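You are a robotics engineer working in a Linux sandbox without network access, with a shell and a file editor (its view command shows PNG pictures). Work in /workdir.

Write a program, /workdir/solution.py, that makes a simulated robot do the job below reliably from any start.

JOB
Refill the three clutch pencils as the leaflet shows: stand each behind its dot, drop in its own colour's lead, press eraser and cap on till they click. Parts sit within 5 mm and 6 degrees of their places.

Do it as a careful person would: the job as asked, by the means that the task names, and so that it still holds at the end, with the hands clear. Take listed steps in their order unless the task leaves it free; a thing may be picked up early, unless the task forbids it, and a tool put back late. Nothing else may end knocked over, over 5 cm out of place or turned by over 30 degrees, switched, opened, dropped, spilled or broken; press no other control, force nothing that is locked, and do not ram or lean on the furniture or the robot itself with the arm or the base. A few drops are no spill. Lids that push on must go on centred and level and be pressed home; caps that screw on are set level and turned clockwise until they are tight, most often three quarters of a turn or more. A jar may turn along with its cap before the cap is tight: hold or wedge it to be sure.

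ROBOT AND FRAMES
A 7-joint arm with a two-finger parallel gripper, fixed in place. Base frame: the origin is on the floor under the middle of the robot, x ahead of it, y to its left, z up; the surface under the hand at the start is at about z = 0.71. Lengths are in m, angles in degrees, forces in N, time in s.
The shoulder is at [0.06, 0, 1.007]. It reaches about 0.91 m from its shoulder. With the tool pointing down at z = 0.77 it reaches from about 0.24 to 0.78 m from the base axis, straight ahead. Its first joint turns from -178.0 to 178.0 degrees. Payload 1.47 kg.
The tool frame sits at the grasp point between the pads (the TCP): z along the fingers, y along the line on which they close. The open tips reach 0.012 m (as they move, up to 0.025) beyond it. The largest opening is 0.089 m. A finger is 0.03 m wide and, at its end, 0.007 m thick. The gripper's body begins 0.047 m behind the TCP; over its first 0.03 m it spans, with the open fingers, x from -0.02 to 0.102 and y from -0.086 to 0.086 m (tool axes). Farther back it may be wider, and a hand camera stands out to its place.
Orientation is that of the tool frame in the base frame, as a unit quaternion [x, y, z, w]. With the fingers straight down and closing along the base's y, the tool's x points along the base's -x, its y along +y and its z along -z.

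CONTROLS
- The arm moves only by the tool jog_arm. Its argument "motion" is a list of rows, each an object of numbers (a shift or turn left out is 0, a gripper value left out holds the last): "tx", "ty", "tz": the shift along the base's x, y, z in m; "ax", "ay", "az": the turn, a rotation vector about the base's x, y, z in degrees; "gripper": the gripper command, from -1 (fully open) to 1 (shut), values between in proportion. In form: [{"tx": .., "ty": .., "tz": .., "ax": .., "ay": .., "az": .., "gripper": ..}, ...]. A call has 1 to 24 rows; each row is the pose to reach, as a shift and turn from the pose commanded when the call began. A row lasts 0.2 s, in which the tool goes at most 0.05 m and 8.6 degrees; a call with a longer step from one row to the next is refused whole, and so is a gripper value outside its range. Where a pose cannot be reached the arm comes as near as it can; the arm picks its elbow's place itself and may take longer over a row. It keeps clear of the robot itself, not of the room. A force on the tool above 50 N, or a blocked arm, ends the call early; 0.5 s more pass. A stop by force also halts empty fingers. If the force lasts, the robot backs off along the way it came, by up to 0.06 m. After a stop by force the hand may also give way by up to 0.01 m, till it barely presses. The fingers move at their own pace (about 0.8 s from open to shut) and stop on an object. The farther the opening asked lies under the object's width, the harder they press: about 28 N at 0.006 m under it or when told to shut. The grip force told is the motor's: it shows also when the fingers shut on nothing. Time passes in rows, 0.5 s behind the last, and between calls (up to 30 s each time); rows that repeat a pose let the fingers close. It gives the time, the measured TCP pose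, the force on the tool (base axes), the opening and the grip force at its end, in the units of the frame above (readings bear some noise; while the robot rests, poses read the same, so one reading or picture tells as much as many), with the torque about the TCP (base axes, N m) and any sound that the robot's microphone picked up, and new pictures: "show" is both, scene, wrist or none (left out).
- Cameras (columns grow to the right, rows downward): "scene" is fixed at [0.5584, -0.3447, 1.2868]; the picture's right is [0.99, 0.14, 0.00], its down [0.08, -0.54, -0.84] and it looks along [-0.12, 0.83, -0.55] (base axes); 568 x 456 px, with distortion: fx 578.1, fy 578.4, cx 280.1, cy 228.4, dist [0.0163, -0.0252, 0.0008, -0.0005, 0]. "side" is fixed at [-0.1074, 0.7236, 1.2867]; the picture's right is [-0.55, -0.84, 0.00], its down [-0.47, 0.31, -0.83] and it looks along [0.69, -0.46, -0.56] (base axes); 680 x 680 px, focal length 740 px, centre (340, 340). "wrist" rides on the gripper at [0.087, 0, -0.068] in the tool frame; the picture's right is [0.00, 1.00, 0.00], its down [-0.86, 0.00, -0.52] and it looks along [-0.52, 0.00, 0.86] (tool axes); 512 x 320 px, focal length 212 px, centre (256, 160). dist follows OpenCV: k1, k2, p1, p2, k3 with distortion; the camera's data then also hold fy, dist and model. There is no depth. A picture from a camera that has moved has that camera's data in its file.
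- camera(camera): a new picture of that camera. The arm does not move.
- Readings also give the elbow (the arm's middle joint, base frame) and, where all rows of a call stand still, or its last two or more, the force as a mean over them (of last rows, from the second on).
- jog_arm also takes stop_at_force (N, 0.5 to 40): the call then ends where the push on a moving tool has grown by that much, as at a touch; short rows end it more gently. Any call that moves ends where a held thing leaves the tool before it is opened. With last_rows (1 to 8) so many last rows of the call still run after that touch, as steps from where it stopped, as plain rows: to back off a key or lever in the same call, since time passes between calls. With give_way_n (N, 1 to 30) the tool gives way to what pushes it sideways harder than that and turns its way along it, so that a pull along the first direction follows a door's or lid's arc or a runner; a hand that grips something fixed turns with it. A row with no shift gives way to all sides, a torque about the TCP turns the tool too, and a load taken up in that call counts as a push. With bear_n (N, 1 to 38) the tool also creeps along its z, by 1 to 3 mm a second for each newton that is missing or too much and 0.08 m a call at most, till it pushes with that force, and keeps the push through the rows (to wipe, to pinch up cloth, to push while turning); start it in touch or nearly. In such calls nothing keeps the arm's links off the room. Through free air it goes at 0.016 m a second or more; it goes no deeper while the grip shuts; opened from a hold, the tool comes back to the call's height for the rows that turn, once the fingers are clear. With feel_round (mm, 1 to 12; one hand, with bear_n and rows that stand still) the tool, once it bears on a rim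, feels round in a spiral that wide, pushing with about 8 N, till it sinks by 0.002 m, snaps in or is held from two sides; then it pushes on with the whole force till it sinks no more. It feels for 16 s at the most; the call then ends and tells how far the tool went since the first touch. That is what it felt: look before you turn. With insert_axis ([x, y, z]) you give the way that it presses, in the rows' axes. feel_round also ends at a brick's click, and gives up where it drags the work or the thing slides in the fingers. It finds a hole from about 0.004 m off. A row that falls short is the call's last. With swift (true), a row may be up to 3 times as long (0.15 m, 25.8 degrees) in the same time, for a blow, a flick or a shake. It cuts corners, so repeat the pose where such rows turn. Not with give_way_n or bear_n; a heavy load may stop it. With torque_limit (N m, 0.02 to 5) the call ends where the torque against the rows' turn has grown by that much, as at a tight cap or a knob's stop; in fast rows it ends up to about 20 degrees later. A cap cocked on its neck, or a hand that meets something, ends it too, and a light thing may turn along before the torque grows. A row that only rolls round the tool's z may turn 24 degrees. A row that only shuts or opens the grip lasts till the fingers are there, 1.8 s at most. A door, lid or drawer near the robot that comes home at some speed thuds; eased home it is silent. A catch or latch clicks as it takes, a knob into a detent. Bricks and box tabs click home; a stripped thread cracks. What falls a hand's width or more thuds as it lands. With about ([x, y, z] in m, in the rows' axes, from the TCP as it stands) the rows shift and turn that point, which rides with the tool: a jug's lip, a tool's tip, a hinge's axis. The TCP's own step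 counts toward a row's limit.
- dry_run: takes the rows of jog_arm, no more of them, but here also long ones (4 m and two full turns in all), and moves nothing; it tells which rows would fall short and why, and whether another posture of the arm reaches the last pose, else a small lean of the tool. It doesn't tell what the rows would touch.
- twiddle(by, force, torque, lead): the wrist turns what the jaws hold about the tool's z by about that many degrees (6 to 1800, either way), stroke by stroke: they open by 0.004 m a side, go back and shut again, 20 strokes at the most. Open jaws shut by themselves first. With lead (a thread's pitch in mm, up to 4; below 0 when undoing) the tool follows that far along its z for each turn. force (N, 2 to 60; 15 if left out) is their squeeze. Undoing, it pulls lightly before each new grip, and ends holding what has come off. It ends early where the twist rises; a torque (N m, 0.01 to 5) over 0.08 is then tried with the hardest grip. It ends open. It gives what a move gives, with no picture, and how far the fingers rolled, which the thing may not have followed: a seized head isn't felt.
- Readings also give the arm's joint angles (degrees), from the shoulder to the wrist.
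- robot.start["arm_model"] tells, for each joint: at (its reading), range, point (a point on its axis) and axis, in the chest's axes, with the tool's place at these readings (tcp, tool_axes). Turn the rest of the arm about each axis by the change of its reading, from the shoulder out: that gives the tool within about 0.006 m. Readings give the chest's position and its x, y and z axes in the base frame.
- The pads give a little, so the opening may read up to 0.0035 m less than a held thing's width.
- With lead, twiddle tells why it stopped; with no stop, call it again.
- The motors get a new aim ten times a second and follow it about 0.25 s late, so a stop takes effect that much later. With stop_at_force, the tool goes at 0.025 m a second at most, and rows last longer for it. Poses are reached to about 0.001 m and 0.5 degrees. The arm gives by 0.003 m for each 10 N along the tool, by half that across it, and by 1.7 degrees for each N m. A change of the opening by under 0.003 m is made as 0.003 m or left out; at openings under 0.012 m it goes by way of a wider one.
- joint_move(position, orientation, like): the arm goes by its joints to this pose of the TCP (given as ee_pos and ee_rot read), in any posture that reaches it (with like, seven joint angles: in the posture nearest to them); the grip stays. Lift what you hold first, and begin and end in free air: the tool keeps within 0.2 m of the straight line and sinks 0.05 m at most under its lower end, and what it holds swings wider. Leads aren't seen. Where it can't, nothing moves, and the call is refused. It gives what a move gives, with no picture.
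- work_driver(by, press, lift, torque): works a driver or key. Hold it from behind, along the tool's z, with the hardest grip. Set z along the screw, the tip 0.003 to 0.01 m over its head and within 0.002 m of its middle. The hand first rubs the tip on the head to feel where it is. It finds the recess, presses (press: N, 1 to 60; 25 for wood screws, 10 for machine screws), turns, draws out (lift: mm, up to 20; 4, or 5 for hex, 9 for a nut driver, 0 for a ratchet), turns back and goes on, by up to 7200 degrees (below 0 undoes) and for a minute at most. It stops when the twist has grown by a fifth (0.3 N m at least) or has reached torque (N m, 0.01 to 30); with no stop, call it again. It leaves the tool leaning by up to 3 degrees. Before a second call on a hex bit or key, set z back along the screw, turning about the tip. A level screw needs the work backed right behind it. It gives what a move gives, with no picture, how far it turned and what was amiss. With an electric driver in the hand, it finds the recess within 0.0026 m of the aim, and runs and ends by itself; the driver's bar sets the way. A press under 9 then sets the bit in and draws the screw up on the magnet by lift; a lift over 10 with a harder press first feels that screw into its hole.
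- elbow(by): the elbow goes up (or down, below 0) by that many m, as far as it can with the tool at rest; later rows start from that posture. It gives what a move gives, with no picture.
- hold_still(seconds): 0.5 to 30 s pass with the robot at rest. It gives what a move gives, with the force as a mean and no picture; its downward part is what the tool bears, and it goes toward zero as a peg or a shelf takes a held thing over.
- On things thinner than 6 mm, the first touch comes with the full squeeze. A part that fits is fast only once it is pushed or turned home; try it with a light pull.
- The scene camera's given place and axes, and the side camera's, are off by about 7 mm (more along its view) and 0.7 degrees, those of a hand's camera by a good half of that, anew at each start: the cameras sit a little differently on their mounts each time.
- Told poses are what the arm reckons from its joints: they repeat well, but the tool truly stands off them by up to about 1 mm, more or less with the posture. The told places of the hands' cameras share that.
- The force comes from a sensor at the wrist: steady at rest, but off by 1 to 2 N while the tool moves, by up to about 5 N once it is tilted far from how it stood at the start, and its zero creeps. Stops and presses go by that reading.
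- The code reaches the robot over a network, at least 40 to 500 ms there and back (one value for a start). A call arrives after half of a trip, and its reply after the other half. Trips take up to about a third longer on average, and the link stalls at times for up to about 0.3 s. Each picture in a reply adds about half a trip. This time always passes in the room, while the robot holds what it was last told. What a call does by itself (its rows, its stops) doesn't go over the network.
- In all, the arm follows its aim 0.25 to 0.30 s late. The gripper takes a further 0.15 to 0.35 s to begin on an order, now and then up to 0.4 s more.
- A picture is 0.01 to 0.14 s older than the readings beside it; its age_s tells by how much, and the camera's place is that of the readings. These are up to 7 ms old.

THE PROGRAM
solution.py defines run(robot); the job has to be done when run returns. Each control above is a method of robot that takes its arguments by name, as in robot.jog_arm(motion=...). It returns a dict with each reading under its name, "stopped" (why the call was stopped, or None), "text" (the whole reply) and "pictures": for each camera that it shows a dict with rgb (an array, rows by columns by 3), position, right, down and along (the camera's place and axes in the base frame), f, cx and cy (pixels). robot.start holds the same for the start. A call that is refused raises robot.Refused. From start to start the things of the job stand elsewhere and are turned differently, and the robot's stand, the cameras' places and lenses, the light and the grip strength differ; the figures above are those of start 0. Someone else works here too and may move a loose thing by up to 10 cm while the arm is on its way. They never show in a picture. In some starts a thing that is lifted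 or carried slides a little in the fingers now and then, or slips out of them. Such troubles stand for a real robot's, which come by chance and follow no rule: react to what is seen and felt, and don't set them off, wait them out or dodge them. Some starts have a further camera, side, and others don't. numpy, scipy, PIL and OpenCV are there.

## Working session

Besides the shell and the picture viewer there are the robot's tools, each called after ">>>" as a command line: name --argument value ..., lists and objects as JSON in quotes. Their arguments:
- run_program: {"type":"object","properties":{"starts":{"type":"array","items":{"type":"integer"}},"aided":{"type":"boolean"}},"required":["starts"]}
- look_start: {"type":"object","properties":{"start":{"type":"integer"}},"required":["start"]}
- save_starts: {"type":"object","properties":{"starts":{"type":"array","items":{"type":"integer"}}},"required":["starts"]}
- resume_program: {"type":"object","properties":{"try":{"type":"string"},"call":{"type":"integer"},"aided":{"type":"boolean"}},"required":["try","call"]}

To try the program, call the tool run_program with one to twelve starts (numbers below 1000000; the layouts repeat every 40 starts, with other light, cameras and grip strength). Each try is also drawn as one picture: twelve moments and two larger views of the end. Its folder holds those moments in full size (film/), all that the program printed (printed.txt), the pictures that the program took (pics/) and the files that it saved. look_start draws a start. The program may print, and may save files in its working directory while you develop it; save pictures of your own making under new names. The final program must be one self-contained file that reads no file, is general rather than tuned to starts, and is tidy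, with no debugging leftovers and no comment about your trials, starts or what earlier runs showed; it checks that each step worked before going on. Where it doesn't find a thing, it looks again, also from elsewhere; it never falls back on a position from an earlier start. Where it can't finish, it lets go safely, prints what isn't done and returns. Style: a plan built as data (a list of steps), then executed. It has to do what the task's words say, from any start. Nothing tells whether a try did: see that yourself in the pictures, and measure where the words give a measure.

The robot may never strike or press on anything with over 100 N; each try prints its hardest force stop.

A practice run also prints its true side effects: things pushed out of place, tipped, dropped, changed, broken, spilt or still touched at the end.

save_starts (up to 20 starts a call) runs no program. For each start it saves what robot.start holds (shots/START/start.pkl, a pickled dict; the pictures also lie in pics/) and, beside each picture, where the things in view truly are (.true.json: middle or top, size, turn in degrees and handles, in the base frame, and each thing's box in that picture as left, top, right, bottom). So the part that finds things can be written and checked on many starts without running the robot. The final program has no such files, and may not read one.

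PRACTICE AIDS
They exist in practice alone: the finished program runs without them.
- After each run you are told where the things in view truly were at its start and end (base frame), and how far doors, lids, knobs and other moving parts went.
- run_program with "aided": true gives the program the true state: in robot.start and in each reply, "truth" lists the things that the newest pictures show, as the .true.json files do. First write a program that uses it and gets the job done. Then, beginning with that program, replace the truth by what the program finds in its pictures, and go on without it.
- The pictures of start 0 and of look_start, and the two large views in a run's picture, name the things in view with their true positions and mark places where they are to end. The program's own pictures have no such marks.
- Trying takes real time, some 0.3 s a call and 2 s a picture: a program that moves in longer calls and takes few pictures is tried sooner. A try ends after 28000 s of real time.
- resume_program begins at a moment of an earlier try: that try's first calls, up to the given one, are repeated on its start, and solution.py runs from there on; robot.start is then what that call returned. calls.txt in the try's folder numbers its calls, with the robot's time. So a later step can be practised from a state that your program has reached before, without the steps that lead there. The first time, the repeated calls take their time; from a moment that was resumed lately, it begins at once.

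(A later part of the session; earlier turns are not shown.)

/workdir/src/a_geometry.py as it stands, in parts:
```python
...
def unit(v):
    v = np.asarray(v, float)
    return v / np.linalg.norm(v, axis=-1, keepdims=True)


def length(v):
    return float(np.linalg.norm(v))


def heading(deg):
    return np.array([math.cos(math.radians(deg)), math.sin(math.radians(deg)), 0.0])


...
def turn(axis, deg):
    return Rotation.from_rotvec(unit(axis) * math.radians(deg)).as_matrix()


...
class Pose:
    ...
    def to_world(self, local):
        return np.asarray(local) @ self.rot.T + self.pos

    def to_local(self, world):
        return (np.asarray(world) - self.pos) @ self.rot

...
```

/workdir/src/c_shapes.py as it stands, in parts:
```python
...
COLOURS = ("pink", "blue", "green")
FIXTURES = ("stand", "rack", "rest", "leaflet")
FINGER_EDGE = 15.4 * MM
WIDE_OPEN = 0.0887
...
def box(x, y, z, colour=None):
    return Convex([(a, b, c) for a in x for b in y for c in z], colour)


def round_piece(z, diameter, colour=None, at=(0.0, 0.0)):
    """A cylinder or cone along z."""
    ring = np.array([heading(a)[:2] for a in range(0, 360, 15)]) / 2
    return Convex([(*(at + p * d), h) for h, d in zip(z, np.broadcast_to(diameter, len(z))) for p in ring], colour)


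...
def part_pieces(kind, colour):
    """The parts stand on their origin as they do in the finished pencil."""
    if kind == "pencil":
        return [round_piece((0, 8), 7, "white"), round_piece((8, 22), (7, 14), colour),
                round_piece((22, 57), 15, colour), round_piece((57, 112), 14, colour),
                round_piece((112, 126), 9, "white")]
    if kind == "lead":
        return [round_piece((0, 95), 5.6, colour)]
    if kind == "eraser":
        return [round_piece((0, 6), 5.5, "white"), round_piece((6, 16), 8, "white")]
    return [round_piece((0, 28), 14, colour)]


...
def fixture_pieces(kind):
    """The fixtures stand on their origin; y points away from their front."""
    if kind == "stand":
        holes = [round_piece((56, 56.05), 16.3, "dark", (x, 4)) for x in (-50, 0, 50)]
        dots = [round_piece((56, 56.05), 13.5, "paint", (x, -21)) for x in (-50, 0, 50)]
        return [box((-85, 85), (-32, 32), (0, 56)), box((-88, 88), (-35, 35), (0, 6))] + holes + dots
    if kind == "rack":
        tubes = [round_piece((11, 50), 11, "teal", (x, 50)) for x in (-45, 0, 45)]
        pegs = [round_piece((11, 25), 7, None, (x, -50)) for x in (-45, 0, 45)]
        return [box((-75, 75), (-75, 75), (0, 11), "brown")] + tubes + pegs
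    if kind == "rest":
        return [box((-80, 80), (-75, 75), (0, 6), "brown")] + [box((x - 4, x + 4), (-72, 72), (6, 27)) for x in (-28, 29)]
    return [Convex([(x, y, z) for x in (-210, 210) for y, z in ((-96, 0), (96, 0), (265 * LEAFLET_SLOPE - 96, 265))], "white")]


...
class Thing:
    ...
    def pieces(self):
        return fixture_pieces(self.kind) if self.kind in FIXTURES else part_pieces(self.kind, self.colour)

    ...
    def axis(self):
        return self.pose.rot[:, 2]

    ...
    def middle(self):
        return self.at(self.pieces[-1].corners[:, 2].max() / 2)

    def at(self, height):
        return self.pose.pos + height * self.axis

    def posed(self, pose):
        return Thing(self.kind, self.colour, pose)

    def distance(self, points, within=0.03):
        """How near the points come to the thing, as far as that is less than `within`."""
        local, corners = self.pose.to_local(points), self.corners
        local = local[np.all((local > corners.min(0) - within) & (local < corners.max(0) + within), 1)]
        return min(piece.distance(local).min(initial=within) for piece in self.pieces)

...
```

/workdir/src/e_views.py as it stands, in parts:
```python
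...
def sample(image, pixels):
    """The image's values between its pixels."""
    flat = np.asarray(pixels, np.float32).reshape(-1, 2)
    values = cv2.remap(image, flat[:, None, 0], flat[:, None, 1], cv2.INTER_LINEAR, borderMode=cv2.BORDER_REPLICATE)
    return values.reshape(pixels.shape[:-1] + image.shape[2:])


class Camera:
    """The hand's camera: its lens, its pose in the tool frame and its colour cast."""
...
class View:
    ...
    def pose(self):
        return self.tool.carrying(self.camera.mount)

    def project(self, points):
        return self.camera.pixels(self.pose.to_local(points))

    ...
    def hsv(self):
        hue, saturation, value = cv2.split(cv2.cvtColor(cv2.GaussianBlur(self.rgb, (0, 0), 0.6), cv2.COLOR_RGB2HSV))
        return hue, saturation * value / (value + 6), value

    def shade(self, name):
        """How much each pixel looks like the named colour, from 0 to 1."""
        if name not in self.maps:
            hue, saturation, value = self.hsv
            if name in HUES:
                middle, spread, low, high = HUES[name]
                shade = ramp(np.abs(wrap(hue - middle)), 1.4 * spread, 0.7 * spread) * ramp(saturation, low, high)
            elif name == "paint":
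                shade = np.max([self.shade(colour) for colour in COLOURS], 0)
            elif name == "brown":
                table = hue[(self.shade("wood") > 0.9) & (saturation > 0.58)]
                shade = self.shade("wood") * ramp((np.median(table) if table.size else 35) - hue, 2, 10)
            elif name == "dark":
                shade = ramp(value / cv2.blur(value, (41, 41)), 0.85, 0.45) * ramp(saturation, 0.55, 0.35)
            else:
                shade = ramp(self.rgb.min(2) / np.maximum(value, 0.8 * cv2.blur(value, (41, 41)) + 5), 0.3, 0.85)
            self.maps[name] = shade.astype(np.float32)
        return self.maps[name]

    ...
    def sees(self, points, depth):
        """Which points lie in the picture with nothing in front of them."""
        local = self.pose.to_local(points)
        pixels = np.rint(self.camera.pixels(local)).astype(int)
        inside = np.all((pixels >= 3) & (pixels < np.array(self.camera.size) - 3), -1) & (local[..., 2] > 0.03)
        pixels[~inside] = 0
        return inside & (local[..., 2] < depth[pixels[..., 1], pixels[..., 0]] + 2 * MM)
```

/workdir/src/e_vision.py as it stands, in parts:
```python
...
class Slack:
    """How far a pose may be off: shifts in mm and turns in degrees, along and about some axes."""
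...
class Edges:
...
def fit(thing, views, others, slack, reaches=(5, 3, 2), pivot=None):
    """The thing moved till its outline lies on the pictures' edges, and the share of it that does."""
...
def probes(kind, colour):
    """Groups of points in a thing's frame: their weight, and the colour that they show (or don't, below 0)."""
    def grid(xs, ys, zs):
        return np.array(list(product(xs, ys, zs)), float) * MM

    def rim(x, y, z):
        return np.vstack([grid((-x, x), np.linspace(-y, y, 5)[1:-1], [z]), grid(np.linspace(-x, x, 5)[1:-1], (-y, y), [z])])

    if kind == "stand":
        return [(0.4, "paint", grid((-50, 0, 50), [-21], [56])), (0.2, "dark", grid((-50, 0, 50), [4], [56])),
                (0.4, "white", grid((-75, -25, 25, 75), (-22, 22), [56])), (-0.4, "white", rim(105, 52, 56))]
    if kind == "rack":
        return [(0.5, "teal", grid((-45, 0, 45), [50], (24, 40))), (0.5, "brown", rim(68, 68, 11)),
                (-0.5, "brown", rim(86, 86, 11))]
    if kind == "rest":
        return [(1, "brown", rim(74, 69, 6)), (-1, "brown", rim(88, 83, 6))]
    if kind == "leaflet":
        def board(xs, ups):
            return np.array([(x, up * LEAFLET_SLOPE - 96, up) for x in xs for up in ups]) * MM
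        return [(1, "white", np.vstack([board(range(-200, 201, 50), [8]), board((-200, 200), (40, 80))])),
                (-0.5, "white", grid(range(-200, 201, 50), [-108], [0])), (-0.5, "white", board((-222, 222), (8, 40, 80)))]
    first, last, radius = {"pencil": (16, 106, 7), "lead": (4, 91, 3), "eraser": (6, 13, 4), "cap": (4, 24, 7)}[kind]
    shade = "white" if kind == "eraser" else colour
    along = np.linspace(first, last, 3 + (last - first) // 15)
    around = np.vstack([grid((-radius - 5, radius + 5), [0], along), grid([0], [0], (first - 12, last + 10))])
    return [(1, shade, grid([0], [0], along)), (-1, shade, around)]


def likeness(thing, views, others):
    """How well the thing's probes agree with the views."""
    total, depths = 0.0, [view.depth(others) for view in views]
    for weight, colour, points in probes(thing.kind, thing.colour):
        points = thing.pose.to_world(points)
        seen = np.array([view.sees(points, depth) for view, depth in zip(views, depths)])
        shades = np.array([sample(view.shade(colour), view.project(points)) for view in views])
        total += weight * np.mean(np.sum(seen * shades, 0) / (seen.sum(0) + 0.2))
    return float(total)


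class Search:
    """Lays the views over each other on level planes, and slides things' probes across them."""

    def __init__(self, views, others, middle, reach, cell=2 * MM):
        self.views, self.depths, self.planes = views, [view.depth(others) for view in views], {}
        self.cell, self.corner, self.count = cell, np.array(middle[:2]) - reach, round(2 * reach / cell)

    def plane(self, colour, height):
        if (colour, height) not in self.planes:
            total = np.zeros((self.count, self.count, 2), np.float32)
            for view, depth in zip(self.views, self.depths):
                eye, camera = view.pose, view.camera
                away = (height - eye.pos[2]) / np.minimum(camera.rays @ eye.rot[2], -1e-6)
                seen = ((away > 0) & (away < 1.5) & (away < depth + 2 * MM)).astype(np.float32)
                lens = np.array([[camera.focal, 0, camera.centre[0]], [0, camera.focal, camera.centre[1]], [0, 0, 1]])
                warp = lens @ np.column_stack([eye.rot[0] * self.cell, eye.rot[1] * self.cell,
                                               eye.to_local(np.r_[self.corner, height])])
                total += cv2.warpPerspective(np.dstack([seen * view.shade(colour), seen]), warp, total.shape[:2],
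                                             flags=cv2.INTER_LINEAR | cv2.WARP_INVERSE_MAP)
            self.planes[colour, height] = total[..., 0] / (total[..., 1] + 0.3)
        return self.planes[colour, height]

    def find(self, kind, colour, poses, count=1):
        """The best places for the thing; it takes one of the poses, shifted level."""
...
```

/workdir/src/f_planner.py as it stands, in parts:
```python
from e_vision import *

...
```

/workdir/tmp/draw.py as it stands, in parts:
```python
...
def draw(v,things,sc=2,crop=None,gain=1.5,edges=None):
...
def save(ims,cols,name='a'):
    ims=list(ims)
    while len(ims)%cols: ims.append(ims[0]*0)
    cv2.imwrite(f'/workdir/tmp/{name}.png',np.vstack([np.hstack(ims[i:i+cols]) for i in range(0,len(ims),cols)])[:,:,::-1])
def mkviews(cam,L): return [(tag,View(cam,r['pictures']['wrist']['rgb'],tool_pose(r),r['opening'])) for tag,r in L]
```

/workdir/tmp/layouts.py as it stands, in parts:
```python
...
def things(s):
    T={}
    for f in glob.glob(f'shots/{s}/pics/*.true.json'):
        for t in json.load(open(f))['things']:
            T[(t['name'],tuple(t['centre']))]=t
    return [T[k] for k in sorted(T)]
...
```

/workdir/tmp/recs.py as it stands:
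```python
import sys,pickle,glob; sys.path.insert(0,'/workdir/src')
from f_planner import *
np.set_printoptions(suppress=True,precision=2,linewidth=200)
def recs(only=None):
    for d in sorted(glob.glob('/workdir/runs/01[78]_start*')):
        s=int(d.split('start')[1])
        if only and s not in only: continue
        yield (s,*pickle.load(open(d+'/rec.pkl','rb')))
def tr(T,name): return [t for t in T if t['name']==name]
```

View /workdir/tmp/a.png

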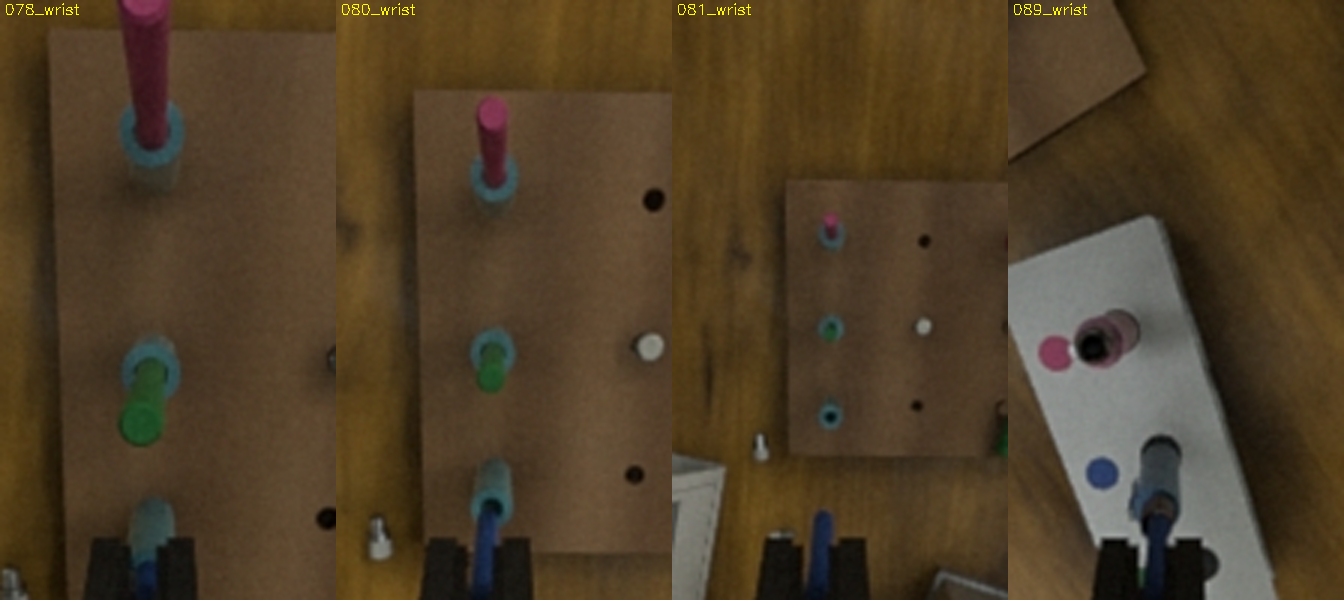

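```bash
cd /workdir; python - <<'E'
p='/workdir/src/c_shapes.py'; s=open(p).read()
s=s.replace('''FINGER_EDGE =''','''LENGTH = {"pencil": 126 * MM, "lead": 95 * MM, "eraser": 16 * MM, "cap": 28 * MM}
RADIUS = {"pencil": 7 * MM, "lead": 2.8 * MM, "eraser": 4 * MM, "cap": 7 * MM}
FINGER_EDGE =''')
s=s.replace('''[round_piece((0, 6), 5.5, "white"), round_piece((6, 16), 8, "white")]''','''[round_piece((0, 6), 5, "white"), round_piece((6, 9), 7, "white"), round_piece((9, 16), 8, "white")]''')
s=s.replace('''round_piece((0, 8), 7, "white"), round_piece((8, 22), (7, 14), colour)''','''round_piece((0, 8), (4, 7), "white"), round_piece((8, 22), (7, 14), colour)''')
s=s.replace('''pegs = [round_piece((11, 25), 7, None''','''pegs = [round_piece((11, 21), 8.4, None''')
s=s.replace('''[box((x - 4, x + 4), (-72, 72), (6, 27)) for x in (-28, 29)]''','''[box((x - 5, x + 5), (-73, 73), (6, 27)) for x in (-29, 29)]''')
s=s.replace('''[box((-80, 80), (-75, 75), (0, 6), "brown")]''','''[box((-80, 80), (-75, 75), (0, 6))]''')
s=s.replace('''        return self.at(self.pieces[-1].corners[:, 2].max() / 2)
''','''        return self.at(LENGTH.get(self.kind, 0.0) / 2)

    @property
    def top(self):
        return self.at(LENGTH[self.kind])

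    @property
    def lying(self):
        return abs(self.axis[2]) < 0.6
''')
s=s.replace('''    def distance(self, points, within''','''    def reversed(self):
        return self.posed(Pose(self.top, self.pose.rot * [-1, 1, -1]))

    def distance(self, points, within''')
open(p,'w').write(s)
p='/workdir/src/e_views.py'; s=open(p).read()
s=s.replace('''            elif name == "brown":''','''            elif name == "other":
                shade = 1 - self.shade("wood")
            elif name == "brown":''')
open(p,'w').write(s)
p='/workdir/src/e_vision.py'; s=open(p).read()
s=s.replace('''    if kind == "rest":
        return [(1, "brown", rim(74, 69, 6)), (-1, "brown", rim(88, 83, 6))]
''','')
old=s[s.index('    first, last, radius = {'):s.index('def likeness')]
new='''    size, aside = LENGTH[kind] / MM, RADIUS[kind] / MM + 5
    first, last = {"pencil": (16, 106), "lead": (4, 91), "eraser": (5, 13), "cap": (4, 24)}[kind]
    along = np.linspace(first, last, 3 + (last - first) // 15)
    inside, outside = ("white", "other") if kind == "eraser" else (colour, colour)
    return [(1, inside, grid([0], [0], along)), (-0.6, outside, grid((-aside, aside), [0], along)),
            (-0.4, outside, grid([0], [0], (-6, size + 6)))]


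'''
s=s.replace(old,new)
s=s.replace('''        self.views, self.depths, self.planes = views, [view.depth(others) for view in views], {}
''','''        self.views, self.depths, self.planes = views, [view.depth(others) for view in views], {}
        printed = [thing for thing in others if thing.kind == "leaflet"]
        for view, depth in zip(views, self.depths):
            depth[cv2.dilate(np.isfinite(view.depth(printed)).astype(np.uint8), np.ones((3, 3))) > 0] = 0
''')
open(p,'w').write(s)
E
cat > src/e_world.py <<'E'
from e_vision import *


# --------------------------------------------------------------------------- the things on the table

TABLE = 0.71
WORK_AREA = (0.45, 0.35), 0.6
ON_TABLE = Slack((8, 8, 0.5), (0.05, 0.05, 4))
LOOSE = Slack((5, 5, 1), (2.5, 2.5, 15))
SEATED = Slack((1, 1, 0.7), (2, 2, 0))


def lying_pose(kind, middle, yaw):
    return Pose(middle - heading(yaw) * LENGTH[kind] / 2, np.column_stack([heading(yaw + 90), UP, heading(yaw)]))


def brightness(views, points, others):
    """The mean brightness of the points in each view, or nan where they don't show."""
    return np.array([sample(view.hsv[2], view.project(points)).mean() if view.sees(points, view.depth(others)).all()
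                     else np.nan for view in views])


def right_way(thing, views, others):
    """Above 0 where the thing's dark grip or dark mouth is at the end that its pose says, below 0 where it isn't."""
    def darkness(points, reference, views):
        ratios = brightness(views, thing.pose.to_world(points), others) / brightness(views, reference, others)
        return 1 - np.nanmedian(ratios) if np.isfinite(ratios).any() else None

    if thing.kind == "pencil":
        grip = np.outer((0.03, 0.04, 0.05), UP)
        return np.clip(darkness(grip, thing.reversed().pose.to_world(grip), views) or 0.0, -0.5, 0.5)
    if thing.kind != "cap" or not thing.lying:
        return 0.0
    mouth = np.array([heading(a) * 2.5 * MM for a in range(0, 360, 60)])
    body = np.array([thing.at(h) + UP * 5 * MM for h in np.linspace(0.006, 0.022, 5)])
    ends = [darkness(mouth + UP * h, body, [v for v in views if unit(v.pose.pos - thing.middle) @ thing.axis * way > 0.4])
            for h, way in ((0.0, -1), (LENGTH["cap"], 1))]
    return sum(way * (dark - 0.3) for dark, way in zip(ends, (1, -1)) if dark is not None)


class Scene:
    """Where the things are, as the pictures have shown."""

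    def __init__(self):
        self.things, self.table = [], TABLE

    def get(self, kind, colour=None):
        return next((thing for thing in self.things if (thing.kind, thing.colour) == (kind, colour)), None)

    def without(self, *things):
        return [thing for thing in self.things if thing not in things]

    def forget(self, *things):
        self.things = self.without(*things)

    def ground(self, point):
        """The height of the table or plate under the point."""
        heights = [self.table]
        for thing in self.things:
            if thing.kind in ("stand", "rack", "rest"):
                corners = thing.pieces[0].corners
                if np.all(np.abs(thing.pose.to_local(point)[:2]) < corners.max(0)[:2]):
                    heights.append(thing.pose.pos[2] + corners[:, 2].max())
        return max(heights)

    def find_fixture(self, kind, views):
        others = [thing for thing in self.things if thing.kind in FIXTURES and thing.kind != kind]
        poses = [Pose(UP * self.table, turn(UP, yaw)) for yaw in range(0, 360, 4)]
        score, thing = Search(views, others, *WORK_AREA, 3 * MM).find(kind, None, poses)[0]
        thing, share = fit(thing, views, others, ON_TABLE)
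        if score < 0.3 or share < 0.25:
            return False
        self.things = self.without(self.get(kind)) + [thing]
        return True

    def resting_poses(self, kind):
        """The ways in which a loose part may rest: the heights that it has the ground at, and its poses."""
        step = {"pencil": 6, "lead": 4}.get(kind, 20)
        levels = self.table + np.array([0, 11, 6, 56]) * MM

        def lying(level):
            return [lying_pose(kind, UP * (level + RADIUS[kind]), yaw) for yaw in range(0, 180, step)]

        ways = [(level, lying(level)) for level in levels]
        if kind == "pencil":
            return [(None, lying(self.table + 21 * MM))] + ways
        if kind == "eraser":
            ways.append((levels[1], [Pose(UP * (levels[1] - 6 * MM), np.eye(3))]))
        return ways if kind == "lead" else [(level, [Pose(UP * level, np.eye(3))]) for level in levels[1::-1]] + ways

    def candidates(self, search, kind, colour, count):
        """The likeliest places of a loose part, best first."""
        found = []
        for level, poses in self.resting_poses(kind):
            found += [(score, thing) for score, thing in search.find(kind, colour, poses, count)
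                      if score > 0.25 and (level is None or abs(self.ground(thing.middle) - level) < 3 * MM)]
            if kind == "pencil" and any(score > 0.5 for score, _ in found):
                break
        return [thing for _, thing in sorted(found, key=lambda pair: -pair[0])]

    def judge(self, thing, views, others):
        """The merit and the fitted pose of the thing, whichever way round it looks best."""
        results = []
        for way in (thing, thing.reversed()):
            way, share = fit(way, views, others, LOOSE)
            merit = (share + likeness(way, views, others)) / 2
            results.append((merit + 0.3 * right_way(way, views, others) + 0.03 * way.axis[2], merit, way))
        return max(results, key=lambda result: result[0])[1:]

    def find_loose(self, kind, colour, views, count=1):
        """Adds up to that many parts of the kind that the views show."""
        search = Search(views, self.things, *WORK_AREA)
        judged = [self.judge(thing, views, self.things) for thing in self.candidates(search, kind, colour, count + 1)[:3 * count]]
        found = []
        for merit, thing in sorted(judged, key=lambda pair: -pair[0]):
            if merit > 0.35 and len(found) < count and all(length(thing.middle - t.middle) > 9 * MM for t in found):
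                found.append(thing); thing.merit = merit
        self.things += found
        self.judged = judged
        return found

    def find_lead(self, colour, views):
        rack = self.get("rack")
        tubes = [Thing("lead", colour, Pose(rack.pose.to_world(np.array([x, 50, 11]) * MM), np.eye(3))) for x in (-45, 0, 45)]
        lead, share = max((fit(tube, views, self.things, SEATED) for tube in tubes), key=lambda pair: pair[1])
        if share > 0.4:
            self.things.append(lead); lead.merit = share
        else:
            self.find_loose("lead", colour, views)

    def examine(self, thing, views):
        """Sets the pose of a loose part by close views; tells whether it is still there."""
        others = self.without(thing)
        search = Search(views, others, thing.middle, LENGTH[thing.kind] / 2 + 0.025, MM)
        judged = [self.judge(near, views, others) for near in self.candidates(search, thing.kind, thing.colour, 1)[:4]]
        merit, near = max(judged, key=lambda pair: pair[0], default=(0, None))
        self.judged = judged
        if merit > 0.45:
            thing.pose = near.pose; thing.merit = merit
        return merit > 0.45
E
sed -i 's/^from e_vision import \*/from e_world import */; /^TABLE = 0.7105/d' src/f_planner.py
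cat > tmp/v4.py <<'E'
from draw import *
import time
CAL=pickle.load(open('cal.pkl','rb'))
NAME={'pencil':'clutch pencil','lead':'colour lead','eraser':'eraser plug','cap':'push cap'}
W={}; ims=[]
def err(t,T): return min([length(t.middle-g['centre']) for g in tr(T,NAME[t.kind])],default=1)*1000
def tag(t): return '-' if t.lying else '^' if t.axis[2]>0 else 'v'
for s,st,L,T in recs(list(map(int,sys.argv[2:]))):
    cam=Camera(st); cam.mount,cam.gains,sp=CAL[s]; V=mkviews(cam,L); sw=[v for t,v in V if t in sys.argv[1].split(',')]; t0=time.time()
    S=Scene(); S.table=sp.pos[2]
    for k in ('stand','leaflet','rack'): assert S.find_fixture(k,sw),k
    for c in COLOURS: S.find_loose('pencil',c,sw)
    for c in COLOURS: S.find_lead(c,sw)
    for c in COLOURS: S.find_loose('cap',c,sw)
    S.find_loose('eraser',None,sw,3)
    print(s,' '.join('%s%s%.2f/%.1f'%(t.kind[0],tag(t),t.merit,err(t,T)) for t in S.things if t.kind in NAME),'false',['%.2f'%m for m,t in S.judged if err(t,T)>9],'%.1fs'%(time.time()-t0))
    W[s]=S
pickle.dump(W,open('found.pkl','wb'))
E
cd tmp; python v4.py sweep 2>&1 | grep -v Warn
```

```text
41 p-0.68/0.4 p-0.83/0.8 p-0.60/0.7 l^0.86/0.5 l^0.84/0.7 l^0.86/1.5 c^0.64/0.3 c-0.87/0.8 c^0.63/0.3 e-0.74/2.9 e^0.70/6.2 e-0.63/1.0 false ['0.43', '0.14', '0.47', '0.38', '0.26'] 5.8s
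43 p-0.70/0.8 p-0.83/1.0 p-0.59/1.0 l^0.46/2.1 l^0.55/2.2 c^0.68/2.1 c^0.64/1.5 c-0.81/0.8 e-0.79/1.1 e-0.65/217.5 e-0.64/79.9 false ['0.65', '0.64', '0.56', '0.33', '0.40', '0.33'] 7.1s
40 p-0.77/1.0 p-0.85/1.0 p-0.70/0.9 l^0.56/0.5 l^0.49/1.0 c^0.59/1.1 c-0.84/1.6 c-0.82/0.9 e-0.87/1.9 e-0.80/2.3 e-0.62/6.1 false ['0.54', '0.52', '0.51', '0.61'] 8.2s
42 p-0.81/0.9 p-0.87/1.1 p-0.78/0.7 l^0.75/1.9 l^0.66/1.3 c-0.89/1.2 c^0.66/1.9 c^0.72/2.0 e-0.82/1.8 e-0.81/2.1 e-0.80/2.0 false ['0.40', '0.51', '0.43', '0.62', '0.18'] 7.0s
44 p-0.70/0.6 p-0.82/1.4 p-0.62/1.0 l^0.81/1.7 l^0.74/1.8 l^0.76/1.8 c^0.67/0.5 c^0.60/1.2 c-0.85/1.2 e-0.65/2.4 e^0.65/6.1 e-0.59/0.8 false ['0.28', '0.04'] 6.0s
46 p-0.79/0.6 p-0.87/0.5 p-0.76/0.6 l^0.72/0.9 l^0.74/1.2 c^0.57/1.2 c-0.84/0.9 c^0.66/0.3 e-0.87/0.7 e-0.81/3.1 e-0.71/2.8 false ['0.63', '0.64', '0.57', '0.27'] 7.3s
47 p-0.72/0.9 p-0.84/1.3 p-0.67/0.5 l^0.83/0.5 l^0.71/0.4 l^0.81/0.7 c^0.69/0.4 c^0.72/0.9 c^0.74/0.5 e-0.81/0.6 e-0.77/1.1 e-0.75/1.2 false ['0.21', '0.08'] 5.6s
49 p-0.76/2.1 p-0.85/0.8 p-0.70/2.3 l^0.45/0.8 c^0.58/1.2 c^0.67/1.8 c-0.85/0.6 e-0.84/1.7 e-0.82/1.7 e-0.65/8.6 false ['0.60', '0.34', '0.57', '0.45'] 8.6s
51 p-0.73/0.9 p-0.87/0.7 p-0.62/0.9 l^0.82/0.5 l^0.52/0.2 l^0.81/0.6 c^0.71/0.7 c^0.70/1.1 c^0.62/0.5 e-0.78/1.6 e-0.70/1.8 e-0.57/140.2 false ['0.57', '0.48', '0.52', '0.44', '0.34', '0.48', '0.47'] 6.3s
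52 p-0.75/0.5 p-0.86/1.1 p-0.69/0.7 l^0.88/0.4 l^0.88/0.3 c^0.63/1.6 c-0.84/0.9 c^0.62/0.3 e-0.80/1.7 e-0.78/0.5 e-0.67/204.4 false ['0.67', '0.59', '0.58', '0.58', '0.63', '0.38'] 7.2s
53 p-0.74/0.9 p-0.86/1.1 p-0.70/1.1 l^0.84/1.4 l^0.63/0.5 l^0.86/1.4 c^0.73/0.4 c^0.70/1.2 c-0.87/1.4 e-0.84/1.4 e-0.64/166.1 e^0.61/180.6 false ['0.57', '0.59', '0.64', '0.61', '0.47', '0.55', '0.49'] 6.4s
55 p-0.79/0.9 p-0.87/1.1 p-0.77/0.7 l^0.80/1.3 l^0.55/1.3 l^0.80/1.3 c^0.55/1.2 c-0.88/0.8 c^0.59/0.8 e-0.82/0.5 e-0.78/0.3 e^0.66/79.0 false ['0.40', '0.66', '0.61'] 5.4s
59 p-0.68/0.6 p-0.86/0.5 p-0.70/0.3 l^0.82/0.6 l^0.41/0.5 l^0.77/0.4 c-0.84/0.4 c^0.69/0.6 c^0.70/0.5 e-0.84/0.5 e-0.75/0.7 e-0.62/259.0 false ['0.62', '0.27', '0.20', '0.19', '0.48'] 5.7s
73 p-0.78/1.3 p-0.88/1.0 p-0.76/0.8 l^0.79/1.0 l^0.66/0.6 l^0.81/1.1 c^0.67/0.7 c^0.71/0.8 c^0.72/0.7 e-0.78/1.8 e^0.66/309.3 e^0.62/6.7 false ['0.66', '0.37', '0.60', '0.62', '0.22', '0.42'] 5.9s
```

```bash
cd /workdir/tmp; python v4.py sweep,stand,rack 2>&1 | grep -v Warn; cat > t.py <<'E'
from draw import *
CAL=pickle.load(open('cal.pkl','rb')); W=pickle.load(open('found.pkl','rb')); ims=[]
for s,st,L,T in recs():
    cam=Camera(st); cam.mount,cam.gains,sp=CAL[s]; V=[v for t,v in mkviews(cam,L) if t in('sweep','stand','rack')]; S=W[s]
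    for m,t in S.judged:
        e=min(length(t.middle-g['centre']) for g in tr(T,'eraser plug'))*1000
        if m>.5 and e>4:
            vs=[v for v in V if v.sees(t.middle[None],v.depth([]))[0]]; v=min(vs,key=lambda v:length(v.pose.pos-t.middle))
            ims.append(cv2.putText(draw(v,[t],3,(t.middle,75)),'%d %.2f %.0f n%d'%(s,m,e,len(vs)),(2,12),0,.4,(255,255,0)))
save(ims,10)
E
python t.py
```

```text
41 p-0.71/0.2 p-0.82/0.7 p-0.67/1.5 l^0.94/0.5 l^0.88/0.7 l^0.92/1.2 c^0.70/0.2 c-0.91/1.2 c^0.70/0.5 e-0.75/1.0 e-0.74/1.8 e^0.73/0.8 false ['0.64', '0.47', '0.35', '0.28', '0.57'] 15.9s
43 p-0.75/0.5 p-0.84/1.3 p-0.72/1.5 l^0.60/1.1 l^0.59/0.9 l^0.68/1.2 c^0.73/1.2 c^0.72/1.2 c-0.84/0.8 e-0.81/1.1 e^0.67/3.0 e^0.65/3.6 false ['0.51', '0.46', '0.60', '0.45'] 17.0s
40 p-0.77/1.0 p-0.83/1.5 p-0.74/0.7 l^0.63/0.7 l^0.59/0.5 l^0.72/1.0 c^0.71/0.7 c-0.84/0.7 c-0.85/1.4 e-0.88/1.5 e-0.83/1.6 e^0.73/4.5 false ['0.57', '0.60', '0.64'] 13.8s
42 p-0.81/0.6 p-0.87/2.2 p-0.77/0.8 l^0.82/2.4 l^0.70/2.4 l^0.79/2.0 c-0.88/2.3 c^0.69/2.1 c^0.69/2.3 e-0.84/2.5 e-0.82/2.6 e-0.66/152.9 false ['0.66', '0.63', '0.59', '0.57', '0.54'] 14.9s
44 p-0.68/0.9 p-0.83/1.1 p-0.70/1.0 l^0.91/1.8 l^0.85/1.3 l^0.88/1.6 c^0.71/0.7 c^0.65/0.8 c-0.88/1.1 e-0.80/1.2 e-0.73/1.5 e^0.70/5.2 false ['0.50', '0.33', '0.23', '0.35'] 15.0s
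46 p-0.79/0.6 p-0.86/0.3 p-0.75/0.9 l^0.76/0.2 l^0.79/0.5 l^0.84/0.4 c^0.72/0.6 c-0.90/0.9 c^0.69/0.6 e-0.87/0.9 e-0.83/1.4 e-0.83/1.7 false ['0.40', '0.31', '0.30', '0.66'] 17.7s
47 p-0.72/0.3 p-0.84/1.1 p-0.73/0.3 l^0.81/0.5 l^0.86/0.5 l^0.89/0.7 c^0.72/0.4 c^0.74/0.7 c^0.76/0.6 e-0.79/1.1 e-0.76/1.2 e-0.75/1.4 false ['0.22', '0.57', '0.33', '0.45'] 17.4s
49 p-0.77/1.3 p-0.85/1.0 p-0.73/2.1 l^0.75/0.4 l^0.69/1.1 l^0.76/0.4 c^0.65/1.1 c^0.59/1.4 c-0.88/0.9 e-0.88/1.6 e-0.80/2.1 e-0.68/5.5 false ['0.52', '0.62'] 18.2s
51 p-0.74/0.3 p-0.86/1.0 p-0.70/1.1 l^0.76/0.7 l^0.64/0.8 l^0.75/0.3 c^0.71/1.1 c^0.66/0.9 c^0.73/1.1 e-0.83/1.7 e-0.82/1.7 e^0.60/212.9 false ['0.26', '0.54', '0.60', '0.40', '0.53'] 17.6s
52 p-0.77/0.7 p-0.84/1.8 p-0.65/2.3 l^0.84/0.7 l^0.64/1.0 l^0.86/0.9 c^0.67/0.2 c-0.83/0.7 c^0.74/0.5 e-0.88/1.4 e-0.87/1.4 e-0.86/1.4 false ['0.55', '0.50', '0.54', '0.48'] 16.2s
53 p-0.77/1.4 p-0.85/0.7 p-0.71/0.9 l^0.89/1.5 l^0.78/1.0 l^0.87/1.7 c^0.72/0.2 c^0.64/0.5 c-0.89/0.9 e-0.86/1.0 e-0.81/1.2 e^0.65/181.5 false ['0.56', '0.57', '0.65', '0.53', '0.52'] 19.1s
55 p-0.80/0.9 p-0.84/0.9 p-0.80/0.6 l^0.85/0.7 l^0.81/0.9 l^0.85/0.8 c^0.68/0.6 c-0.88/0.8 c^0.67/0.7 e-0.81/0.9 e-0.75/1.3 e-0.70/0.7 false ['0.37', '0.55'] 18.4s
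59 p-0.71/0.6 p-0.86/0.3 p-0.71/0.1 l^0.87/0.4 l^0.77/0.6 l^0.87/0.8 c-0.84/0.7 c^0.63/0.7 c^0.72/0.5 e-0.84/0.7 e-0.76/0.9 e-0.76/0.8 false ['0.61', '0.50', '0.40'] 14.4s
73 p-0.79/0.4 p-0.87/0.5 p-0.78/1.1 l^0.73/0.7 l^0.76/0.2 l^0.82/1.0 c^0.63/0.6 c^0.68/0.9 c^0.66/0.6 e-0.82/1.9 e-0.74/1.3 e^0.61/309.0 false ['0.61', '0.26', '0.58', '0.60', '0.37'] 16.4s
```

View /workdir/tmp/a.png

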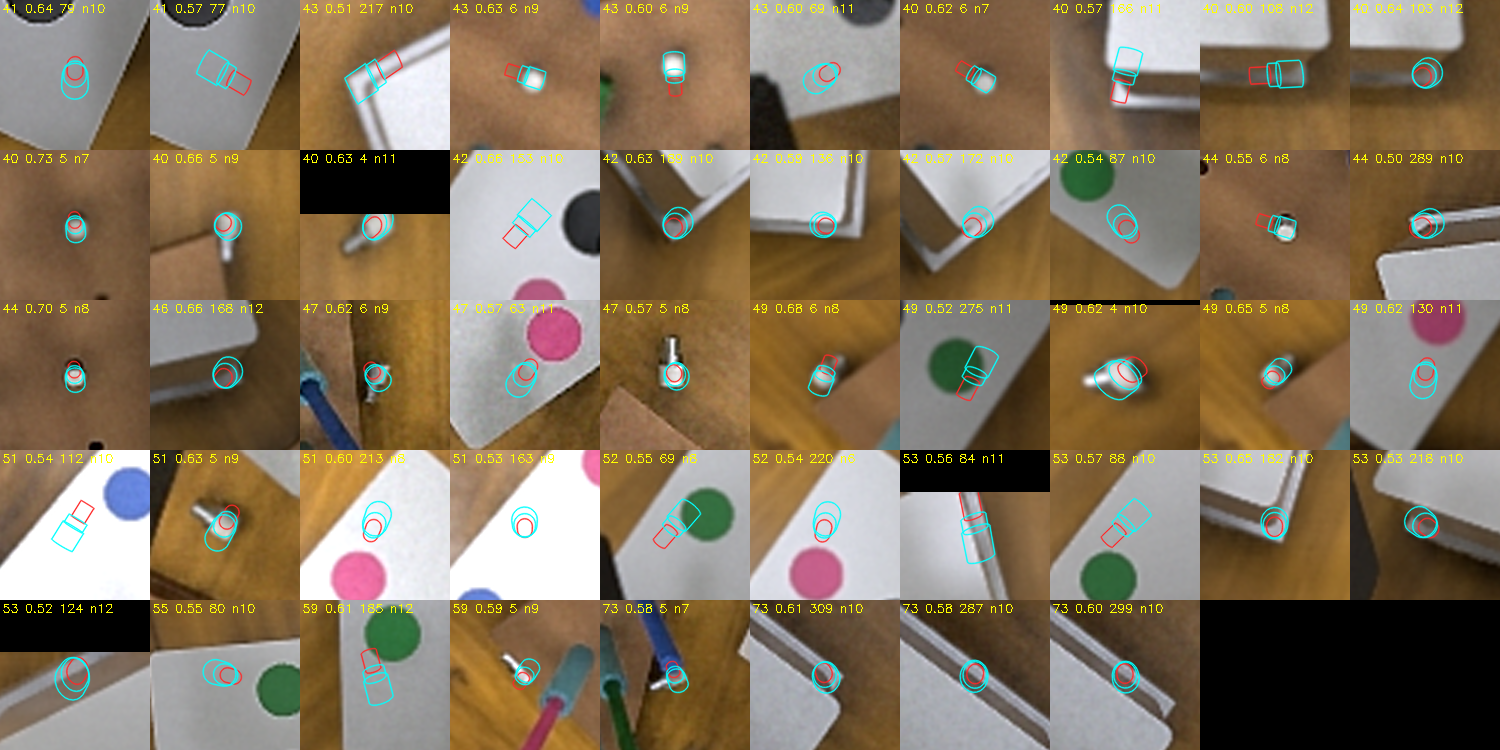

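```bash
cd /workdir; cat > tmp/t.py <<'E'
import sys; sys.path.insert(0,'tmp')
from layouts import things
from recs import *
from collections import Counter
C=Counter()
for s in range(40):
    for t in things(s):
        if t['name'] in('eraser plug','push cap'): C[(t['name'][0],round(t['tilt']/5)*5,tuple(t['foot_top_z']))]+=1
for k in sorted(C): print(k,C[k])
for s,st,L,T in recs([40,44,43]): print(s,[(t['centre'],t['tilt'],t['foot_top_z']) for t in tr(T,'eraser plug') if t['tilt']<40])
E
python tmp/t.py
```

```text
('e', 0, (0.715, 0.731)) 22
('e', 90, (0.708, 0.72)) 9
('e', 90, (0.709, 0.719)) 56
('e', 90, (0.71, 0.719)) 32
('e', 180, (0.71, 0.726)) 1
('p', 0, (0.721, 0.749)) 92
('p', 90, (0.718, 0.738)) 1
('p', 90, (0.721, 0.735)) 25
('p', 90, (0.721, 0.736)) 2
43 [([0.62, 0.11, 0.723], 0, [0.715, 0.731]), ([0.655, 0.081, 0.723], 0, [0.715, 0.731])]
40 [([0.653, 0.204, 0.723], 0, [0.715, 0.731])]
44 [([0.551, 0.156, 0.723], 0, [0.715, 0.731])]
```

```bash
cd /workdir; python - <<'E'
p='/workdir/src/e_vision.py'; s=open(p).read()
old=s[s.index("    def __init__(self, views, others, middle"):s.index("    def plane(")]
new='''    def __init__(self, views, others, middle, reach, cell=2 * MM, blind=("leaflet",)):
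        """The pixels that show things of the kinds `blind` are left out, whatever is in front of them."""
        self.views, self.depths, self.planes = views, [view.depth(others) for view in views], {}
        for view, depth in zip(views, self.depths):
            covered = np.isfinite(view.depth([thing for thing in others if thing.kind in blind]))
            depth[cv2.dilate(covered.astype(np.uint8), np.ones((3, 3))) > 0] = 0
        self.cell, self.corner, self.count = cell, np.array(middle[:2]) - reach, round(2 * reach / cell)

'''
s=s.replace(old,new)
open(p,'w').write(s)
p='/workdir/src/e_world.py'; s=open(p).read()
old=s[s.index("def brightness("):s.index("class Scene")]
new='''def nearest_views(views, point, others, count=4):
    seeing = [view for view in views if view.sees(point[None], view.depth(others))[0]]
    return sorted(seeing or views, key=lambda view: length(view.pose.pos - point))[:count]


def darkness(views, others, points, reference):
    """By what share the points are darker than the reference points of each view, or None where none shows them."""
    ratios = [sample(view.hsv[2], view.project(points)).mean() / (sample(view.hsv[2], view.project(reference(view))).mean() + 1)
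              for view in views if view.sees(np.vstack([points, reference(view)]), view.depth(others)).all()]
    return 1 - np.median(ratios) if ratios else None


def right_way(thing, views, others):
    """Above 0 where a pencil's dark grip or a cap's dark mouth is at the end that its pose says, else below 0."""
    if thing.kind == "pencil":
        grip = np.outer((0.03, 0.04, 0.05), UP)
        return darkness(views, others, thing.pose.to_world(grip), lambda _: thing.reversed().pose.to_world(grip)) or 0.0
    if thing.kind != "cap":
        return 0.0

    def body(view):
        out = unit(np.cross(thing.axis, np.cross(view.pose.pos - thing.middle, thing.axis)))
        return np.array([thing.at(h) + out * RADIUS["cap"] for h in np.linspace(0.006, 0.022, 5)])

    verdict = 0.0
    for way, sign in ((thing, 1), (thing.reversed(), -1)):
        facing = [view for view in views if 0.4 < unit(way.middle - view.pose.pos) @ way.axis < 0.93]
        dark = darkness(facing, others, way.pose.to_world([heading(a) * 2.5 * MM for a in range(0, 360, 60)]), body)
        verdict += 0.0 if dark is None else sign * np.clip(dark - 0.3, -0.4, 0.4)
    return verdict


'''
s=s.replace(old,new)
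old=s[s.index("    def resting_poses("):]
new='''    def resting_poses(self, kind):
        """The ways in which a loose part may rest: the height of the ground under it, and its poses."""
        def lying(level):
            step = {"pencil": 6, "lead": 4}.get(kind, 20)
            return [lying_pose(kind, UP * (level + RADIUS[kind]), yaw) for yaw in range(0, 180, step)]

        table, rack, rest, stand = self.table + np.array([0, 11, 6, 56]) * MM
        ways = [(level, lying(level)) for level in (table, rack, rest, stand)]
        if kind == "pencil":
            return [(None, lying(table + 21 * MM))] + ways
        if kind == "eraser":
            return ways[:3] + [(rack, [Pose(UP * (rack - 6 * MM), np.eye(3))])] + [
                (level, [Pose(UP * (level + LENGTH[kind]), np.diag([-1.0, 1.0, -1.0]))]) for level in (table, rack)]
        return ways if kind == "lead" else ways + [(level, [Pose(UP * level, np.eye(3))]) for level in (table, rack)]

    def places(self, kind, colour, views, others, middle, reach, cell, count):
        """The likeliest places of a loose part, best first, each with the best guesses of how it rests there."""
        search = Search(views, others, middle, reach, cell, ("leaflet", "stand") if kind == "eraser" else ("leaflet",))
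        found, places = [], []
        for level, poses in self.resting_poses(kind):
            found += [(score, thing) for score, thing in search.find(kind, colour, poses, count)
                      if score > 0.25 and (level is None or abs(self.ground(thing.middle) - level) < 3 * MM)]
            if kind == "pencil" and any(score > 0.5 for score, _ in found):
                break
        for _, thing in sorted(found, key=lambda pair: -pair[0]):
            place = next((p for p in places if length(p[0].middle - thing.middle) < 3 * MM + LENGTH[kind] / 2), None)
            (places if place is None else place).append([thing] if place is None else thing)
        return [place[:3] for place in places[:count]]

    def judge(self, guesses, views, others):
        """The merit and the fitted pose of the guess that looks best, either way round."""
        results = []
        for guess in guesses:
            for way in [guess] + [guess.reversed()] * (guess.lying or guess.kind == "cap"):
                way, share = fit(way, views, others, LOOSE)
                merit = (share + likeness(way, views, others)) / 2
                results.append((merit + 0.3 * right_way(way, views, others) + 0.03 * way.axis[2], merit, way))
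        return max(results, key=lambda result: result[0])[1:]

    def find_loose(self, kind, colour, views, count=1):
        """Adds up to that many parts of the kind that the views show."""
        places = self.places(kind, colour, views, self.things, *WORK_AREA, 2 * MM, 2 * count)
        judged = [self.judge(place, nearest_views(views, place[0].middle, self.things), self.things) for place in places]
        self.judged = judged
        for merit, thing in judged: thing.merit = merit
        self.things += [thing for merit, thing in sorted(judged, key=lambda pair: -pair[0])[:count] if merit > 0.4]

    def find_lead(self, colour, views):
        rack = self.get("rack")
        tubes = [Thing("lead", colour, Pose(rack.pose.to_world(np.array([x, 50, 11]) * MM), np.eye(3))) for x in (-45, 0, 45)]
        near = nearest_views(views, tubes[1].top, self.things)
        lead, share = max((fit(tube, near, self.things, SEATED) for tube in tubes), key=lambda pair: pair[1])
        if share > 0.35:
            self.things.append(lead); lead.merit = share
        else:
            self.find_loose("lead", colour, views)

    def examine(self, thing, views):
        """Sets the pose of a loose part by close views; tells whether it is still there."""
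        others = self.without(thing)
        places = self.places(thing.kind, thing.colour, views, others, thing.middle, LENGTH[thing.kind] / 2 + 0.03, MM, 1)
        merit, near = self.judge(places[0], views, others) if places else (0, None)
        if merit > 0.45:
            thing.pose = near.pose
        thing.merit = merit
        return merit > 0.45
'''
s=s.replace(old,new)
open(p,'w').write(s)
E
cd tmp; python v4.py sweep,rack 2>&1 | grep -v Warn
```

```text
Traceback (most recent call last):
  File "/workdir/tmp/v4.py", line 12, in <module>
    for c in COLOURS: S.find_loose('pencil',c,sw)
                      ~~~~~~~~~~~~^^^^^^^^^^^^^^^
  File "/workdir/src/e_world.py", line 126, in find_loose
    judged = [self.judge(place, nearest_views(views, place[0].middle, self.things), self.things) for place in places]
              ~~~~~~~~~~^^^^^^^^^^^^^^^^^^^^^^^^^^^^^^^^^^^^^^^^^^^^^^^^^^^^^^^^^^^^^^^^^^^^^^^^
  File "/workdir/src/e_world.py", line 117, in judge
    for way in [guess] + [guess.reversed()] * (guess.lying or guess.kind == "cap"):
                         ~~~~~~~~~~~~~~~~~~~^~~~~~~~~~~~~~~~~~~~~~~~~~~~~~~~~~~~~~
TypeError: can't multiply sequence by non-int of type 'numpy.bool'
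```

```bash
cd /workdir; python - <<'E'
p='/workdir/src/e_world.py'; s=open(p).read()
s=s.replace('''for way in [guess] + [guess.reversed()] * (guess.lying or guess.kind == "cap"):''','''for way in (guess, guess.reversed()) if guess.lying or guess.kind == "cap" else (guess,):''')
s=s.replace('''            (places if place is None else place).append([thing] if place is None else thing)
''','''            if place:
                place.append(thing)
            else:
                places.append([thing])
''')
open(p,'w').write(s)
E
cd tmp; python v4.py sweep,rack 2>&1 | grep -v Warn
```

```text
41 p-0.68/0.4 p-0.82/0.8 p-0.62/0.6 l^0.95/0.4 l^0.84/0.6 l^0.92/1.0 c^0.72/0.4 c-0.91/1.1 c^0.67/0.3 e^0.75/1.4 e-0.70/2.7 ev0.60/5.7 false ['0.43', '0.46', '0.49'] 9.1s
43 p-0.76/0.8 p-0.83/1.0 p-0.67/0.9 l^0.81/1.0 l^0.63/0.7 l^0.83/0.8 c^0.69/1.0 c^0.64/0.9 c-0.82/0.8 e-0.83/0.5 e^0.71/1.0 e^0.69/1.1 false ['0.24', '0.20', '0.30'] 7.9s
40 p-0.77/1.0 p-0.85/1.0 p-0.72/0.5 l^0.83/0.9 l^0.63/0.6 l^0.78/1.0 c^0.66/1.0 c-0.86/0.7 c-0.83/0.9 e-0.87/1.2 e-0.76/2.4 ev0.72/6.5 false ['0.22', '0.36', '0.29'] 9.3s
42 p-0.81/0.9 p-0.87/1.1 p-0.78/0.7 l^0.80/2.4 l^0.69/2.2 l^0.79/1.8 c-0.90/1.8 c^0.62/1.5 c^0.69/2.1 e-0.83/2.3 e-0.82/2.4 e-0.79/1.7 false ['0.27', '0.40', '0.23'] 9.0s
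44 p-0.69/0.7 p-0.84/0.7 p-0.64/0.9 l^0.94/1.7 l^0.85/1.1 l^0.89/1.4 c^0.70/0.4 c^0.61/1.0 c-0.91/1.1 e^0.69/0.8 e-0.68/2.2 e-0.67/1.3 false ['0.28', '0.12', '0.41'] 9.1s
46 p-0.79/0.6 p-0.87/0.5 p-0.76/0.6 l^0.83/0.4 l^0.79/0.3 l^0.84/0.5 c^0.68/0.7 c-0.91/0.6 c^0.66/0.7 e-0.85/0.5 e-0.83/0.9 e-0.83/1.1 false ['0.40', '0.29', '0.39'] 8.4s
47 p-0.72/1.0 p-0.84/0.6 p-0.67/0.5 l^0.91/0.4 l^0.84/0.5 l^0.88/0.6 c^0.72/0.5 c^0.69/0.7 c^0.72/0.5 e-0.79/1.1 e-0.75/0.9 e-0.74/0.7 false ['0.22', '0.43', '0.23'] 8.6s
49 p-0.77/1.8 p-0.85/1.7 p-0.70/2.3 l^0.85/0.9 l^0.69/0.8 l^0.77/0.7 c^0.70/1.2 c^0.62/0.8 c-0.90/0.9 e-0.89/1.4 e-0.85/1.5 e-0.67/4.6 false ['0.28', '0.32', '0.23'] 8.5s
51 p-0.73/0.8 p-0.86/0.8 p-0.63/0.7 l^0.82/0.5 l^0.70/0.4 l^0.80/0.3 c^0.70/1.2 c^0.59/0.6 c^0.69/1.1 e-0.88/1.6 e-0.82/1.7 e-0.62/2.1 false ['0.26', '0.22', '0.22'] 8.7s
52 p-0.75/0.5 p-0.86/1.1 p-0.69/0.7 l^0.92/0.4 l^0.75/0.8 l^0.88/0.5 c^0.68/0.5 c-0.89/0.7 c^0.66/0.8 e-0.86/1.4 e-0.85/1.8 e-0.83/0.8 false ['0.63', '0.31', '0.51'] 8.8s
53 p-0.76/1.1 p-0.87/1.3 p-0.73/1.1 l^0.91/1.4 l^0.81/0.9 l^0.87/1.5 c^0.69/0.1 c^0.63/1.1 c-0.87/0.9 e-0.85/1.0 e-0.84/1.0 e-0.78/1.0 false ['0.54', '0.33', '0.28'] 8.9s
55 p-0.79/0.9 p-0.87/1.0 p-0.77/0.7 l^0.90/0.7 l^0.78/0.7 l^0.86/0.8 c^0.67/0.7 c-0.92/0.6 c^0.70/0.9 e-0.82/0.3 e-0.80/0.6 e-0.78/0.3 false ['0.39', '0.22', '0.30'] 8.5s
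59 p-0.69/0.6 p-0.87/0.6 p-0.70/0.3 l^0.91/0.4 l^0.75/0.5 l^0.87/0.5 c-0.91/0.3 c^0.63/0.4 c^0.66/0.4 e-0.83/0.2 e-0.78/1.2 e-0.75/1.1 false ['0.24', '0.28', '0.47'] 7.1s
73 p-0.78/1.3 p-0.88/1.1 p-0.76/0.8 l^0.89/1.1 l^0.82/0.7 l^0.88/1.0 c^0.68/0.7 c^0.65/0.5 c^0.67/0.8 e-0.81/1.8 e-0.70/1.4 e-0.48/568.1 false ['0.26', '0.37', '0.15', '0.48'] 8.2s
```

```bash
cd /workdir/tmp; cat > t.py <<'E'
from draw import *
CAL=pickle.load(open('cal.pkl','rb')); W=pickle.load(open('found.pkl','rb')); ims=[]
for s,st,L,T in recs([73]):
    cam=Camera(st); cam.mount,cam.gains,sp=CAL[s]; V=[v for t,v in mkviews(cam,L) if t in('sweep','rack')]; S=W[s]
    g=[t for t in tr(T,'eraser plug') if t['tilt']>150][0]; c=np.array(g['centre']); O=[t for t in S.things if t.kind!='eraser']
    se=Search(V,O,c,.03,2*MM,('leaflet','stand'))
    for lv,p in S.resting_poses('eraser'): print(lv,[(round(a,2),(b.middle-c)*1000) for a,b in se.find('eraser',None,p)])
    ims+=[draw(v,[],3,(c,75)) for v in V]
    for m,t in S.judged: print(m,t.middle)
    t=S.things[-1]; ims+=[draw(v,[t],3,(t.middle,75)) for v in V]
for s,st,L,T in recs([52,53]):
    cam=Camera(st); cam.mount,cam.gains,sp=CAL[s]; V=[v for t,v in mkviews(cam,L) if t in('sweep','rack')]; S=W[s]
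    t=sorted(S.judged,key=lambda p:-p[0])[3][1]; print(t.middle); ims+=[draw(v,[t],3,(t.middle,75)) for v in V]
save(ims,6)
E
python t.py
```

```text
0.7105839900934046 [(0.49, array([ 2.  , -2.  , -3.42]))]
0.7215839900934046 [(0.66, array([ 0.  , -2.  ,  7.58]))]
0.7165839900934046 [(0.58, array([2.  , 2.  , 2.58]))]
0.7215839900934046 [(0.6, array([-2.  , -2.  ,  5.58]))]
0.7105839900934046 [(0.48, array([-2.  , -4.  ,  0.58]))]
0.7215839900934046 [(0.57, array([-4.  , -4.  , 11.58]))]
0.6984656814932151 [0.7  0.34 0.71]
0.8126744890336675 [0.65 0.21 0.72]
0.2636352870988526 [1.05 0.19 0.71]
0.36922008884034374 [-0.15  0.82  0.71]
0.1509125443383544 [1.04 0.2  0.71]
0.48177721280128094 [0.32 0.76 0.71]
[0.38 0.33 0.71]
[0.41 0.37 0.71]
```

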